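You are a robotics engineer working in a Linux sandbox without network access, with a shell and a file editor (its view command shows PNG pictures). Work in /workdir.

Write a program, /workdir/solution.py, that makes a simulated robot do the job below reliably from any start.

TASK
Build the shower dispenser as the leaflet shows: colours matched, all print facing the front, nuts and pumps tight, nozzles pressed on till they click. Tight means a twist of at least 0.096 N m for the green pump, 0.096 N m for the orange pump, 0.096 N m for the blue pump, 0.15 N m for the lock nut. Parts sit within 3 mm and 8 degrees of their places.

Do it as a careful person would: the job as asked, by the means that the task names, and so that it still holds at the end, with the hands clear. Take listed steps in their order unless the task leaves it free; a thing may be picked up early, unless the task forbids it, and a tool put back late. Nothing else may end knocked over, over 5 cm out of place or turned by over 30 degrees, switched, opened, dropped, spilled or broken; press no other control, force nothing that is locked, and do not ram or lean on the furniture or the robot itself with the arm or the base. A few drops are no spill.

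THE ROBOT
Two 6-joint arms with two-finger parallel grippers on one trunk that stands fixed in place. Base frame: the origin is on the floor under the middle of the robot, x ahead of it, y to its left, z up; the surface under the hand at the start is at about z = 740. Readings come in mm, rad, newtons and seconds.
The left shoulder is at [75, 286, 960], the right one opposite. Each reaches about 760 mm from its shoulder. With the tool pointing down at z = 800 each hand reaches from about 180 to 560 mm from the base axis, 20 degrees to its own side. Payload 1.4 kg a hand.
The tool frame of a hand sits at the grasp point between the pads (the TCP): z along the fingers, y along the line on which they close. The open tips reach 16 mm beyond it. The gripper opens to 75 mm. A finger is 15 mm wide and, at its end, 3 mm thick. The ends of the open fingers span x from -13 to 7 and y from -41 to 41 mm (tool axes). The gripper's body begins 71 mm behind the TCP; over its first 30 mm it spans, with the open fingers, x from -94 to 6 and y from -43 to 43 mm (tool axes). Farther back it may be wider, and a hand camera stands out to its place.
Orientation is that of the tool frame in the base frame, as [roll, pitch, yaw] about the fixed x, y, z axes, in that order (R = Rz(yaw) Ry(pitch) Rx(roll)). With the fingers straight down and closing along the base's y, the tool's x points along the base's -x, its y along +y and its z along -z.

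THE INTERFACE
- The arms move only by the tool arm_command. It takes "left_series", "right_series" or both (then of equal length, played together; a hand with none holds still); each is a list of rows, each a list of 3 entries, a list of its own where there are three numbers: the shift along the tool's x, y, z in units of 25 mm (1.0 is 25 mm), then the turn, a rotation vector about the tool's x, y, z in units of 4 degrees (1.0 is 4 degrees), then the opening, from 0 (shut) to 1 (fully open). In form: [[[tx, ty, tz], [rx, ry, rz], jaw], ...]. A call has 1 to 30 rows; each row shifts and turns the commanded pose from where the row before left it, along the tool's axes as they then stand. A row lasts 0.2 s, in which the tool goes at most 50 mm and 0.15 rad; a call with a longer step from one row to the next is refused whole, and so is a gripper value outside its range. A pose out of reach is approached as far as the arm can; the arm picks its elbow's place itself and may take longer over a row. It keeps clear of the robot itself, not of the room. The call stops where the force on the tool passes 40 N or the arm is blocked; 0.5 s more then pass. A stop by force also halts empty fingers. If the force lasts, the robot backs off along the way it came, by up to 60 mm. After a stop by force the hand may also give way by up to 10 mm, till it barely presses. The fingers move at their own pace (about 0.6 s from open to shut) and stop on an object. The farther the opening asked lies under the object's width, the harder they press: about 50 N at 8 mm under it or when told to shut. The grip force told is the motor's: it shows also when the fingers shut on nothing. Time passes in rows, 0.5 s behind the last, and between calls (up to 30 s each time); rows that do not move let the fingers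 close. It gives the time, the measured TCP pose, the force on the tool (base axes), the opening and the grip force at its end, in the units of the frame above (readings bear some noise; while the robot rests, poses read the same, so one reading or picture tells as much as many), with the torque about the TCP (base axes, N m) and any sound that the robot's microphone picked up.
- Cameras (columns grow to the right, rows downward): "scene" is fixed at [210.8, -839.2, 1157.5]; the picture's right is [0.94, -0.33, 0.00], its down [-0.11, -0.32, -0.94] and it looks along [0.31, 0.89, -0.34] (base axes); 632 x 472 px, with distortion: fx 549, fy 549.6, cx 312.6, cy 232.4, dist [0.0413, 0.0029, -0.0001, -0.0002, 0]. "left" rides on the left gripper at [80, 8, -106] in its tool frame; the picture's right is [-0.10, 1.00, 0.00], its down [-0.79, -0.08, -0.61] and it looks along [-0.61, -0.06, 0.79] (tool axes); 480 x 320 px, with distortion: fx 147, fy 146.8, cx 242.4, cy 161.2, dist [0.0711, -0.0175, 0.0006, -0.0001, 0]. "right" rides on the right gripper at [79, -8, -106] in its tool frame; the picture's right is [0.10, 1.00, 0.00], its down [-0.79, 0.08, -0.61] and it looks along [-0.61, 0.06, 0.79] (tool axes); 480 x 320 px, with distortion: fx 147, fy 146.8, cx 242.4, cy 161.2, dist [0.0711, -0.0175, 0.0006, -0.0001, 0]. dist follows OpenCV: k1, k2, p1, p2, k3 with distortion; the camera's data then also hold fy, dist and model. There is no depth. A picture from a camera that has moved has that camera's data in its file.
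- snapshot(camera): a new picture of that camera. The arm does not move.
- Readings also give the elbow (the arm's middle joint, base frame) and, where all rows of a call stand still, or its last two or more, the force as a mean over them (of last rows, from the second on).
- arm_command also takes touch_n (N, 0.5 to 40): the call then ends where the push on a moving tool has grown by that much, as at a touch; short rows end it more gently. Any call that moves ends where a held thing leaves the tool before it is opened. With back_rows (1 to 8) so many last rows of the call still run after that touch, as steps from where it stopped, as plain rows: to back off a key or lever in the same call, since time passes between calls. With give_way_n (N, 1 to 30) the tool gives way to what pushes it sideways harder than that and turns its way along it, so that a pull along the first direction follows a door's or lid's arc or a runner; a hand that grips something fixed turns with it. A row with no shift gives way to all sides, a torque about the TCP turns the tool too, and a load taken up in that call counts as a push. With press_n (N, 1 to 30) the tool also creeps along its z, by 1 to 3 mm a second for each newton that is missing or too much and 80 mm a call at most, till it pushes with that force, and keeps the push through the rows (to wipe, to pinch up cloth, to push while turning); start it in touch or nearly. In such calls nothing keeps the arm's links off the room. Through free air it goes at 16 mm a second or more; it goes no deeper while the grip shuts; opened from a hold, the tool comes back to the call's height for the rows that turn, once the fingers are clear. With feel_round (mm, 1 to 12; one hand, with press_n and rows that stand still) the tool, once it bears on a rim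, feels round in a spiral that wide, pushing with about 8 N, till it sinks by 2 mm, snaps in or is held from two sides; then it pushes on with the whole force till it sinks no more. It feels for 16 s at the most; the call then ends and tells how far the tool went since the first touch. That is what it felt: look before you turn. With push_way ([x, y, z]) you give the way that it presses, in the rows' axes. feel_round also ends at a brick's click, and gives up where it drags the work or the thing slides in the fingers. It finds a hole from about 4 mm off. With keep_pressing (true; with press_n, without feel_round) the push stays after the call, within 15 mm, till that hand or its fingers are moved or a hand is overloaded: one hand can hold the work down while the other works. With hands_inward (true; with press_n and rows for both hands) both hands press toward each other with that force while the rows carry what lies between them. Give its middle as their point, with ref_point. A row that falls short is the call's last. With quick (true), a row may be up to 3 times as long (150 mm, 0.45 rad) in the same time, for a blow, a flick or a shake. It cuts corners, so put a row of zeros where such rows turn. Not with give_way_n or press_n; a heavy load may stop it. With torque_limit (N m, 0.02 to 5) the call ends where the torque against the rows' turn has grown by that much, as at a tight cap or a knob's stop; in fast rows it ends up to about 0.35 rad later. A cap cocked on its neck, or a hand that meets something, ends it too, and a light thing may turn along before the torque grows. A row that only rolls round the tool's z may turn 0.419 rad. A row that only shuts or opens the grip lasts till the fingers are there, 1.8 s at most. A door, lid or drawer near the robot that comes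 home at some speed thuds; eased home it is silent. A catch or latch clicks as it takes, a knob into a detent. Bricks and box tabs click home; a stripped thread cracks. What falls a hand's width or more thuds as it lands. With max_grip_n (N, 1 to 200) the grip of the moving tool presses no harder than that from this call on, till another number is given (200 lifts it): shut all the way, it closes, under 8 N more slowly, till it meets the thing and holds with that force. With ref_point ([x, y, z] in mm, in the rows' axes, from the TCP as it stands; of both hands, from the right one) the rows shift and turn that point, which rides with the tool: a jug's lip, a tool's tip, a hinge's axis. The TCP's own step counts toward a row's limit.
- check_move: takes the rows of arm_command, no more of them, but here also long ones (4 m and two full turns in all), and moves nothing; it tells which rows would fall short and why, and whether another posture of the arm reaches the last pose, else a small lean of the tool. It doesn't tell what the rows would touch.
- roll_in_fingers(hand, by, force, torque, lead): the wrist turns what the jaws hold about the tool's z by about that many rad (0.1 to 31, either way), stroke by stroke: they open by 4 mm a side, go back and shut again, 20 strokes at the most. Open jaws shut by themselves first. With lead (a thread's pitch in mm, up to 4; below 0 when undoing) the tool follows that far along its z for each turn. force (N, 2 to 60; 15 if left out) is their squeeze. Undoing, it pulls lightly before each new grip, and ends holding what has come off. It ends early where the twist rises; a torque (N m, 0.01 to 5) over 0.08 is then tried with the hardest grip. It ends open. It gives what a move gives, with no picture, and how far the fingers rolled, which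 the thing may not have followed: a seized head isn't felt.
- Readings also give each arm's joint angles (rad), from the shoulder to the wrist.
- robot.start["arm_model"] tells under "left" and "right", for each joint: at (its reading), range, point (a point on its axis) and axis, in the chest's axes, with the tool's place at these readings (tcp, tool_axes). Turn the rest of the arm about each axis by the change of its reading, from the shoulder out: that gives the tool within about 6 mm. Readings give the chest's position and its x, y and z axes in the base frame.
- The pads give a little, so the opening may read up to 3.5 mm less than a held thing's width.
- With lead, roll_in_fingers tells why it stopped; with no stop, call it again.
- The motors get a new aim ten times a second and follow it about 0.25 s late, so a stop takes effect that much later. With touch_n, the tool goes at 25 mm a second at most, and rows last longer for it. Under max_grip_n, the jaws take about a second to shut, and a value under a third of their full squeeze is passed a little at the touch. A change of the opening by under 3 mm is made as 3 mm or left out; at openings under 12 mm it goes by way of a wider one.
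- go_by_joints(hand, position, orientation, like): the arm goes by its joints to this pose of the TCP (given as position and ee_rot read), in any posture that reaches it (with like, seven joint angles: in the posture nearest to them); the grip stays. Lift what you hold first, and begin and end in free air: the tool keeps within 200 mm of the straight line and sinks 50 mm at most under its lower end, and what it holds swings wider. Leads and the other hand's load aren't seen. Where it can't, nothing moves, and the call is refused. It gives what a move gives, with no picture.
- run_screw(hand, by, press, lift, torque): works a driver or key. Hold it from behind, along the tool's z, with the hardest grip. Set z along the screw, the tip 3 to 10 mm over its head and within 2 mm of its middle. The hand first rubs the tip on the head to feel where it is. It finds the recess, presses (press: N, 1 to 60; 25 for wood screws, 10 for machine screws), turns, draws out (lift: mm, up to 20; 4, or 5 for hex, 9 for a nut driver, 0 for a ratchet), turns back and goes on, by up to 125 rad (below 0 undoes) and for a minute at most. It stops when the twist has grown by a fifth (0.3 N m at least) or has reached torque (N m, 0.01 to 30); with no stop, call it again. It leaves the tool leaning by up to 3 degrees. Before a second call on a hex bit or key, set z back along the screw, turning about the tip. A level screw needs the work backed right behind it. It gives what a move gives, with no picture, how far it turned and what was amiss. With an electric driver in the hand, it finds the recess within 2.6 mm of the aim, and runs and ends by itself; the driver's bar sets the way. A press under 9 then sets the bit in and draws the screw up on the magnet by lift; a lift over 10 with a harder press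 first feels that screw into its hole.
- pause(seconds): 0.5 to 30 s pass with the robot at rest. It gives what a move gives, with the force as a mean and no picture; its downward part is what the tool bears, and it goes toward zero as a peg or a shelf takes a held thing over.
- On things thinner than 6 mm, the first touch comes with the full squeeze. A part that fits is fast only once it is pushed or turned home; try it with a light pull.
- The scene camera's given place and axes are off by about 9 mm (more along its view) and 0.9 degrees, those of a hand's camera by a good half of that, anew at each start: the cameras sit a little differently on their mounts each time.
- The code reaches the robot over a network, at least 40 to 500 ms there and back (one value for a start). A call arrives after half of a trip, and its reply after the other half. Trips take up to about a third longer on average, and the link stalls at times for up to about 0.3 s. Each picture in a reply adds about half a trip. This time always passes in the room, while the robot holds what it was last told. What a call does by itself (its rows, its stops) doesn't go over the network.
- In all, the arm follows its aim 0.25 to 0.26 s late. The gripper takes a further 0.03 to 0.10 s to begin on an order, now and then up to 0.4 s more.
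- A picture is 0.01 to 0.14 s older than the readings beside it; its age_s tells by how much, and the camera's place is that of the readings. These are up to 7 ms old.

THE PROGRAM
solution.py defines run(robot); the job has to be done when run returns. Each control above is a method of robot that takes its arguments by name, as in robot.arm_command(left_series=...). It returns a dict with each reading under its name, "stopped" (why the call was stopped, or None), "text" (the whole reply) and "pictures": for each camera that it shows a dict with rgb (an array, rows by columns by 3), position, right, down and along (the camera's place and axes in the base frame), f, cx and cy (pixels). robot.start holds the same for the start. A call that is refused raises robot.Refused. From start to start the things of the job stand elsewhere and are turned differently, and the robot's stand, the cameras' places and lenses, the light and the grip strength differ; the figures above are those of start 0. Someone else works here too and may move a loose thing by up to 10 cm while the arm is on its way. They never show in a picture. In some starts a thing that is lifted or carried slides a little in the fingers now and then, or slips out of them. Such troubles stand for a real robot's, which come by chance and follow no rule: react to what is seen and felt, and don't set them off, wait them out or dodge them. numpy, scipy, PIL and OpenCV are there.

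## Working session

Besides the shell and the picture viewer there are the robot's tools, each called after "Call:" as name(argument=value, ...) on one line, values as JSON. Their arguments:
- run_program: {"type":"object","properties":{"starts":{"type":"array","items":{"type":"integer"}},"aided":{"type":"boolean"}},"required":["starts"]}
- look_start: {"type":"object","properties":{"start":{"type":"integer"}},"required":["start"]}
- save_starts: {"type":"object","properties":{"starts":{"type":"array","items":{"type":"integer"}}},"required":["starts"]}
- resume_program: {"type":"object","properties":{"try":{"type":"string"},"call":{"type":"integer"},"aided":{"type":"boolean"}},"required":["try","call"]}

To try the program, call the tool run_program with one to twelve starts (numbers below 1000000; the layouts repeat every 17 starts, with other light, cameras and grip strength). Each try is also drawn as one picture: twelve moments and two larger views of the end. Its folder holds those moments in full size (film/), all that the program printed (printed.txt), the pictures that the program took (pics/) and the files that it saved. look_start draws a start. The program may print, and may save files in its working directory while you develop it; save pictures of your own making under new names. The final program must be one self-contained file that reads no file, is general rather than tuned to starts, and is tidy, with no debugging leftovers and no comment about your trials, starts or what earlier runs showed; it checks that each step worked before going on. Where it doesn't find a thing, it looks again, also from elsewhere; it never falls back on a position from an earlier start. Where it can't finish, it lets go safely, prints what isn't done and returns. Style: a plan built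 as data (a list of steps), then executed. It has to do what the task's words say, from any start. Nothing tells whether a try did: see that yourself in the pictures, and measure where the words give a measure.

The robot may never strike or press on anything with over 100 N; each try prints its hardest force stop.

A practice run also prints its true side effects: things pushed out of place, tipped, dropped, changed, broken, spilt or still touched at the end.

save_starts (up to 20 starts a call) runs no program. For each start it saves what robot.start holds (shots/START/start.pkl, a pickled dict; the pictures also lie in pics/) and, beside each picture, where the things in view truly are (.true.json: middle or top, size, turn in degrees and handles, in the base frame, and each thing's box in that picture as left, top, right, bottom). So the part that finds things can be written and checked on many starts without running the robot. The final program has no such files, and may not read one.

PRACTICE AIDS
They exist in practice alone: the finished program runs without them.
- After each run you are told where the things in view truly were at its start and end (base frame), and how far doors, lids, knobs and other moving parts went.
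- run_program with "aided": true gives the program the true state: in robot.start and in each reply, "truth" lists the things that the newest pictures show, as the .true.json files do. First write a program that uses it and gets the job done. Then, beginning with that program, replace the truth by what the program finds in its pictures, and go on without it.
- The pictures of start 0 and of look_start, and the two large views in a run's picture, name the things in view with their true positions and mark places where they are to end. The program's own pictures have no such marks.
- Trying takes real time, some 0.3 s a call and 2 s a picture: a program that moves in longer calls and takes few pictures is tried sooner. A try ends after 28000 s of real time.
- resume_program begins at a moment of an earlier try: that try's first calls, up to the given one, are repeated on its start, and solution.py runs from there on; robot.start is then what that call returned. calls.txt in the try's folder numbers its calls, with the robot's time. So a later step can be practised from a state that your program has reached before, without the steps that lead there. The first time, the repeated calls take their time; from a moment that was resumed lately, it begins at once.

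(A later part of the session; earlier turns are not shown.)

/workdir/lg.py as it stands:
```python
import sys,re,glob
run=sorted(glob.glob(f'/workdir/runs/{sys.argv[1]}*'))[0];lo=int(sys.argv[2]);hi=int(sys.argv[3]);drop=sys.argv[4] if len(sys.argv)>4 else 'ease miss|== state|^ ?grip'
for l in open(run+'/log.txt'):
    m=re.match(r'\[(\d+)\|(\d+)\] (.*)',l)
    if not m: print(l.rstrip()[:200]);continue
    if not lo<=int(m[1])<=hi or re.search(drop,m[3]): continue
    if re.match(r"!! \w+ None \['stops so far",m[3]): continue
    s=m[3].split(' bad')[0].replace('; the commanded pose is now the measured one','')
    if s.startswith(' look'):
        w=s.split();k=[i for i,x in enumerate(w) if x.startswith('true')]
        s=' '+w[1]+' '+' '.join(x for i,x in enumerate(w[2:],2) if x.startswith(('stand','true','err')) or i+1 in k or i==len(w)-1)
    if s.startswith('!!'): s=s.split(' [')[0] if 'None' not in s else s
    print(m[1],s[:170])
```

```bash
cd /workdir && python3 lg.py 029_start1050 655 720 | cut -c1-200 | tail -62
```

```text
655  r onoz:.94 true[213,-152,9]y0t0 err[2.1,1.6,0.9]
655 take orange nozzle right [307.3,-253.6,740] head 30 pitch 20 w 21.2
657  r onoz:.79 true[213,-152,9]y0t0 err[1.9,0.6,0.9]
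663  r onoz:.67 true[214,-154,53]y0t0 err[2.6,1.7,0.6]
665  r stand:.70 onoz:.64 true[2,-5,194]y-3t0 err[0.8,0.5,-0.1]
665 insert orange nozzle
667  r stand:.73 onoz:.73 true[2,-9,178]y-3t1 err[0.2,1.3,0.6]
669  r stand:.79 onoz:.67 true[-2,-6,176]y-3t1 err[1.1,0.6,0.5]
671  r stand:.71 onoz:.70 true[0,-6,178]y-4t1 err[1,0.9,-0]
673  r stand:.69 onoz:.68 true[-1,-6,177]y-3t1 err[1,1.3,0.3]
675  grope 1 at [2,3.1,132.8] miss [-0.5,0.6,0.3] [0.1,0.2,0.2]
676  grope 25 at [1.2,-0.4,128.6] miss [1.2,-0.4,-3.9] [-0.1,-0.3,0.1]
677  r stand:.70 onoz:.61 true[0,-4,163]y-3t1 err[0.3,1.1,0.5]
677  feel_in True [0,0,0] -4.5
681 !! arm_command None ['heard: snap']
682  press True soft 4.1 calls 5 [0.7,-0.6,-6] [0.3,-0.3,0.1] [-1,-0.4,23]
686  r stand:.74 bpum:.87 true[62,8,91]y47t0 err[0.1,0.1,1.1]
686 STEP blue nozzle
686 take blue nozzle right [403.3,-252.9,739.9] head 48 pitch 30 w 21.2
688  r bnoz:.85 true[219,-54,9]y33t0 err[1.3,1.9,1.1]
694  r bnoz:.59 true[218,-52,54]y35t1 err[1.7,-0.1,2]
696  r stand:.70 bnoz:.66 true[64,-6,188]y4t1 err[-1.4,3.4,-4.7]
696 insert blue nozzle
698  r stand:.74 bnoz:.52 true[66,-10,184]y4t22 err[-1.9,2.9,-7.1]
700  r stand:.74 bnoz:.55 true[65,-8,185]y4t23 err[-1.7,2.5,-7.1]
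702  r stand:.73 bnoz:.64 true[66,-9,183]y5t23 err[-2.1,5.2,-8.2]
704  r stand:.71 bnoz:.54 true[63,-10,181]y4t18 err[-2.6,4.8,-7.9]
706  grope 1 at [3.9,0.6,131] miss [1.5,-1.9,-1.5] [-0.6,-0.6,-0.1]
707  grope 25 at [2.8,-2,130.1] miss [2.8,-2,-2.4] [-0.7,-0.6,-0.2]
708  r stand:.72 bnoz:.69 true[68,-10,172]y4t13 err[-2.8,5.8,-6.4]
708  feel_in True [0,0,0] -2.9
715  press False soft 3.1 calls 7 [-46.2,-20.2,-72.4] [-6.6,14.8,0.4] [-2,-1.9,21.6]
716  r stand:.60 bnoz:.54 true[86,-52,90]y9t50 err[0.8,-2.7,4.3]
716 TROUBLE blue nozzle the blue nozzle is not on its stem ['attempt', 'click_on']
716 STEP blue nozzle
719  r stand:.71 bnoz:.70 true[63,-2,183]y11t66 err[-1.7,5.2,-4.1]
719 insert blue nozzle
719 TROUBLE blue nozzle the right arm cannot reach that far ['attempt', 'click_on', 'bring', 'insert', 'insert', 'settle', 'ease', 'ease', 'line']
719 STEP blue nozzle
719 set_down blue nozzle [305.9,-210.6,740] -30 0
```

```bash
cd /workdir && for d in runs/029*; do echo $d; awk '/STEP green nozzle/{f=1} f' $d/log.txt | grep "grope\|feel_in\| press \|insert" | sed 's/miss.*//; s/calls.*//' | awk '{$1="";printf "%s;",$0} /press/{print ""}' | sed 's/grope/g/g; s/ at / /g; s/feel_in/F/g' | cut -c1-420; done
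```

```text
runs/029_start1037
 insert green nozzle; g 1 [1.5,0.5,130.8]; g 25 [0.4,-1,130.3]; g 25 [1.4,-1.3,129.6]; F True [0,0,0] -3.1; press True soft 6.8;
 insert orange nozzle; g 1 [3.8,0.5,132.4]; g 25 [1.3,-1.3,129.3]; F True [0,0,0] -3.6; press True soft 6.6;
 insert blue nozzle; g 1 [0.8,0.5,130.3]; g 25 [0.4,-1.7,130.4]; g 25 [0.4,-2.8,129.8]; F True [0,0,0] -3.5; press True soft 4.1;
runs/029_start1039
 insert green nozzle; g 1 [-0,-0.5,130.7]; g 25 [-0.8,-3.3,129.9]; F True [0,0,0] -4.4; press True soft 4.9;
 insert orange nozzle; g 1 [2,-0,131.6]; g 25 [1.4,-1.3,130.9]; g 25 [0.7,-1.9,130.3]; F False [0,0,0] -3.7; g 1 [2.4,0.3,131.1]; g 25 [0.5,-1.7,132]; g 25 [2.1,-1.7,132.3]; F False [0,0,0] -1.7; g 1 [1.3,4.3,134.4]; g 25 [1,-0.3,133.2]; g 25 [0.9,0.1,133.1]; F False [0,1.3,0] -0.9; g 1 [1.4,-4.5,134.2]; g 25 [1.9,-3.2,132.8]; g 25 [1.4,-1.4,133.2]; F False [-0,-1.3,-0] -0.8; g 1 [4.7,0.4,135]; g 25 [1.5,-0.6,132.3];
 insert blue nozzle; g 1 [2.4,-0.4,132.2]; g 25 [0.9,-2,130.9]; g 25 [1,-2.6,131.2]; F False [0,0,0] -2.8; g 1 [2.1,-1,131.6]; g 25 [1.3,-1.4,130.5]; g 25 [0.6,-2.8,131.4]; F False [0,0,0] -2.6; g 1 [-0.4,2.3,132.9]; g 25 [1.2,-1.7,131.5]; g 25 [1,-1.8,131.3]; F True [0,1.3,0] -2.3; press True soft 5.7;
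runs/029_start1041
 insert green nozzle; g 1 [0.5,4.4,134.4]; g 25 [0.5,-0,132.2]; F True [0,0,0] -2.2; press True soft 4.7;
 insert orange nozzle; g 1 [1.7,1.7,132.4]; g 25 [0.1,-0.8,131]; g 25 [0.5,-2.2,131.4]; F False [0,0,0] -2.6; g 1 [0.7,0.7,132]; g 25 [-1,-1.1,131.8]; g 25 [0.7,-1.6,130.9]; F False [0,0,0] -3.1; g 1 [0.3,4.6,134]; g 25 [-0.1,-0.9,130.2]; F True [0,1.3,0] -3.6; press True soft 4.2;
 insert blue nozzle; g 1 [1.9,1.1,131.3]; g 25 [1.1,-1.2,130.8]; g 25 [1,-1.2,129.7]; F True [0,0,0] -4.1; press True soft 3.8;
runs/029_start1043
runs/029_start1044
runs/029_start1045
 insert green nozzle; g 1 [2.2,0.7,130.4]; g 25 [0.1,-0.3,128.8]; F True [0,0,0] -4.1; press False soft 7.9;
 press False soft 3.4;
 press False soft 3.4;
 press True soft 3.4;
 insert orange nozzle; g 1 [3.7,0.5,131.6]; g 25 [0.7,-1.1,130]; F True [0,0,0] -3.3; press False soft 6.7;
 press True soft 3.7;
 insert blue nozzle; g 1 [2,-0.2,130.5]; g 25 [1.6,-2.8,130]; F True [0,0,0] -3.3; press True soft 6.3;
runs/029_start1046
 insert green nozzle; g 1 [2.4,2.8,133.3]; g 25 [-0.5,-1.3,130.5]; F True [0,0,0] -2.7; press True soft 5.2;
 insert orange nozzle; g 1 [3.2,1.6,130.3]; g 25 [0.2,-0.1,130.2]; g 25 [1.4,-0.7,130.6]; F False [0,0,0] -3.4; TROUBLE orange nozzle the right arm cannot reach that far ['attempt', 'click_on', 'bring', 'insert', 'insert', 'F', 'F', 'line_up', 'settle', 'ease', 'ease', 'line']; insert orange nozzle; g 1 [3.1,1.3,129.9]; F True [0,0,0] -3.0; press True soft 5.3;
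 insert blue nozzle; g 1 [2.1,0.1,130.8]; g 25 [0.8,-0.6,128.7]; F True [0,0,0] -4.2; press True soft 4.6;
runs/029_start1047
 insert green nozzle; g 1 [3.1,3.2,133.3]; g 25 [1.7,-1.6,131.1]; F True [0,0,0] -2.8; press True soft 5.3;
 insert orange nozzle; g 1 [1.7,0,132.7]; g 25 [1.3,-1.5,131.3]; g 25 [1.3,-2.1,130.8]; F True [0,0,0] -3.4; press True soft 3.5;
 insert blue nozzle; g 1 [2.6,0.1,131.4]; g 25 [1.8,-0.2,130.8]; g 25 [0.6,-1.2,129.3]; F True [0,0,0] -4.4; press True soft 4.9;
runs/029_start1048
 insert green nozzle; g 1 [0.8,-0.6,131.9]; g 25 [-0.5,0.3,131]; g 25 [0.8,-2.4,131.5]; F False [0,0,0] -2.5; g 1 [2.7,0.4,131.5]; g 25 [0.7,-1.8,131.1]; g 25 [0.2,-1.8,131.3]; F False [0,0,0] -2.7; g 1 [0,2,130.9]; g 25 [-0.6,-0.7,130.9]; g 25 [0.9,-1.1,131.2]; F False [0,1.3,0] -2.8; g 1 [1.7,-3.4,133.1]; g 25 [0.1,0.7,130.8]; F True [-0,-1.3,-0] -2.9; press True soft 5.1;
 insert orange nozzle; g 1 [0.6,0.9,131.6]; g 25 [0.8,-1.7,131.1]; g 25 [2.2,-1.6,131.3]; F False [0,0,0] -2.7; g 1 [1.1,2.6,131.4]; g 25 [-0.3,-1.6,131.5]; g 25 [0.4,-1.2,131.7]; F False [0,0,0] -2.3; g 1 [-0.7,0.4,131.3]; g 25 [0.2,0.4,130.5]; g 25 [1.1,-0.4,130.4]; F False [0,1.3,0] -3.6; g 1 [-1.6,-5.3,133.3]; g 25 [1,-2.2,132.5]; g 25 [1.1,-2.4,130.9]; F True [-0,-1.3,-0] -2.4; press True soft 4.4;
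 insert blue nozzle; g 1 [4.8,-1.6,130.1]; F True [0,0,0] -4.0; insert blue nozzle; TROUBLE blue nozzle the right arm cannot reach that far ['attempt', 'click_on', 'bring', 'insert', 'insert', 'settle', 'ease', 'ease', 'line']; insert blue nozzle; g 1 [1,1,129.5]; F True [0,0,0] -8.5; press True soft 2.8;
runs/029_start1050
 insert green nozzle; g 1 [3.1,0.7,128.3]; F True [0,0,0] -4.7; press True soft 4.6;
 insert orange nozzle; g 1 [2,3.1,132.8]; g 25 [1.2,-0.4,128.6]; F True [0,0,0] -4.5; press True soft 4.1;
 insert blue nozzle; g 1 [3.9,0.6,131]; g 25 [2.8,-2,130.1]; F True [0,0,0] -2.9; press False soft 3.1;
 insert blue nozzle; TROUBLE blue nozzle the right arm cannot reach that far ['attempt', 'click_on', 'bring', 'insert', 'insert', 'settle', 'ease', 'ease', 'line']; insert blue nozzle; g 1 [4.5,-1.3,129]; F True [0,0,0] -4.8; press False soft 3.1;
runs/029_start1052
runs/029_start1053
```

```bash
cd /workdir && python3 lg.py 029_start1037 86 135 | cut -c1-200; sed -n '96,101p;113,118p' runs/029_start1037/calls.txt | cut -c1-250
```

```text
88  r stand:.83
88  slid est [484.5,-0.5] -90 true [485,-3,740] -90
88 STEP green flask
88 inspect green flask [0,-1.4,0,0]
91  l gfla:.93 true[-371,-213,65]y-78t0 err[-1.2,-0.9,1.1]
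93  l gfla:.60 true[-371,-213,65]y-78t0 err[0.2,-1.6,1.2]
95  l gfla:.79 true[-371,-213,65]y-78t0 err[1.2,-1.7,1.1]
95  inspected [1.7,-1,-1.4,0]
95 take green flask left [270,369.3,739.9] head -63 pitch 25 w 22.9
97  l gfla:.76 true[-371,-213,65]y-78t0 err[0.6,-0.5,1.1]
100 TROUBLE green flask the fingers did not get round the green flask ['attempt', 'set_in', 'bring', 'fetch', 'take', 'take', 'close_on']
100 STEP green flask
100 search green flask [271.4,370.3,804.9]
102  l 
104  l 
106  l 
108  l 
110  l 
112  l 
112  found [270.2,371.2,805.1] tilt 0 yaw -78 [1,0,0,0] true[-371,-213,65]y-78t0 err[-0.5,-1.5,1.2]
112 take green flask left [270.2,371.2,740.1] head -33 pitch 35 w 22.9
114  l gfla:.82 true[-371,-213,65]y-78t0 err[-0.3,-1.5,1.3]
117 TROUBLE green flask the fingers did not get round the green flask ['attempt', 'set_in', 'bring', 'fetch', 'take', 'take', 'close_on']
117 STEP green flask
117 search green flask [270.3,371.1,805]
119  l 
121  l 
123  l 
125  l 
127  l 
129  l 
129  found [270,371.2,805] tilt 0 yaw -78 [1,0,0,0] true[-371,-213,65]y-78t0 err[-0.4,-1.7,1.2]
129 take green flask left [270,371.2,740] head -93 pitch 15 w 22.9
131  l gfla:.73 true[-371,-213,65]y-78t0 err[0.9,-2.1,1.2]
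96 217.8 s arm_command
97 218.0 s snapshot
98 220.4 s arm_command
99 225.1 s arm_command
100 229.1 s arm_command
101 232.0 s arm_command
113 263.9 s arm_command
114 264.1 s snapshot
115 266.5 s arm_command
116 271.3 s arm_command
117 275.2 s arm_command
118 278.4 s arm_command
```

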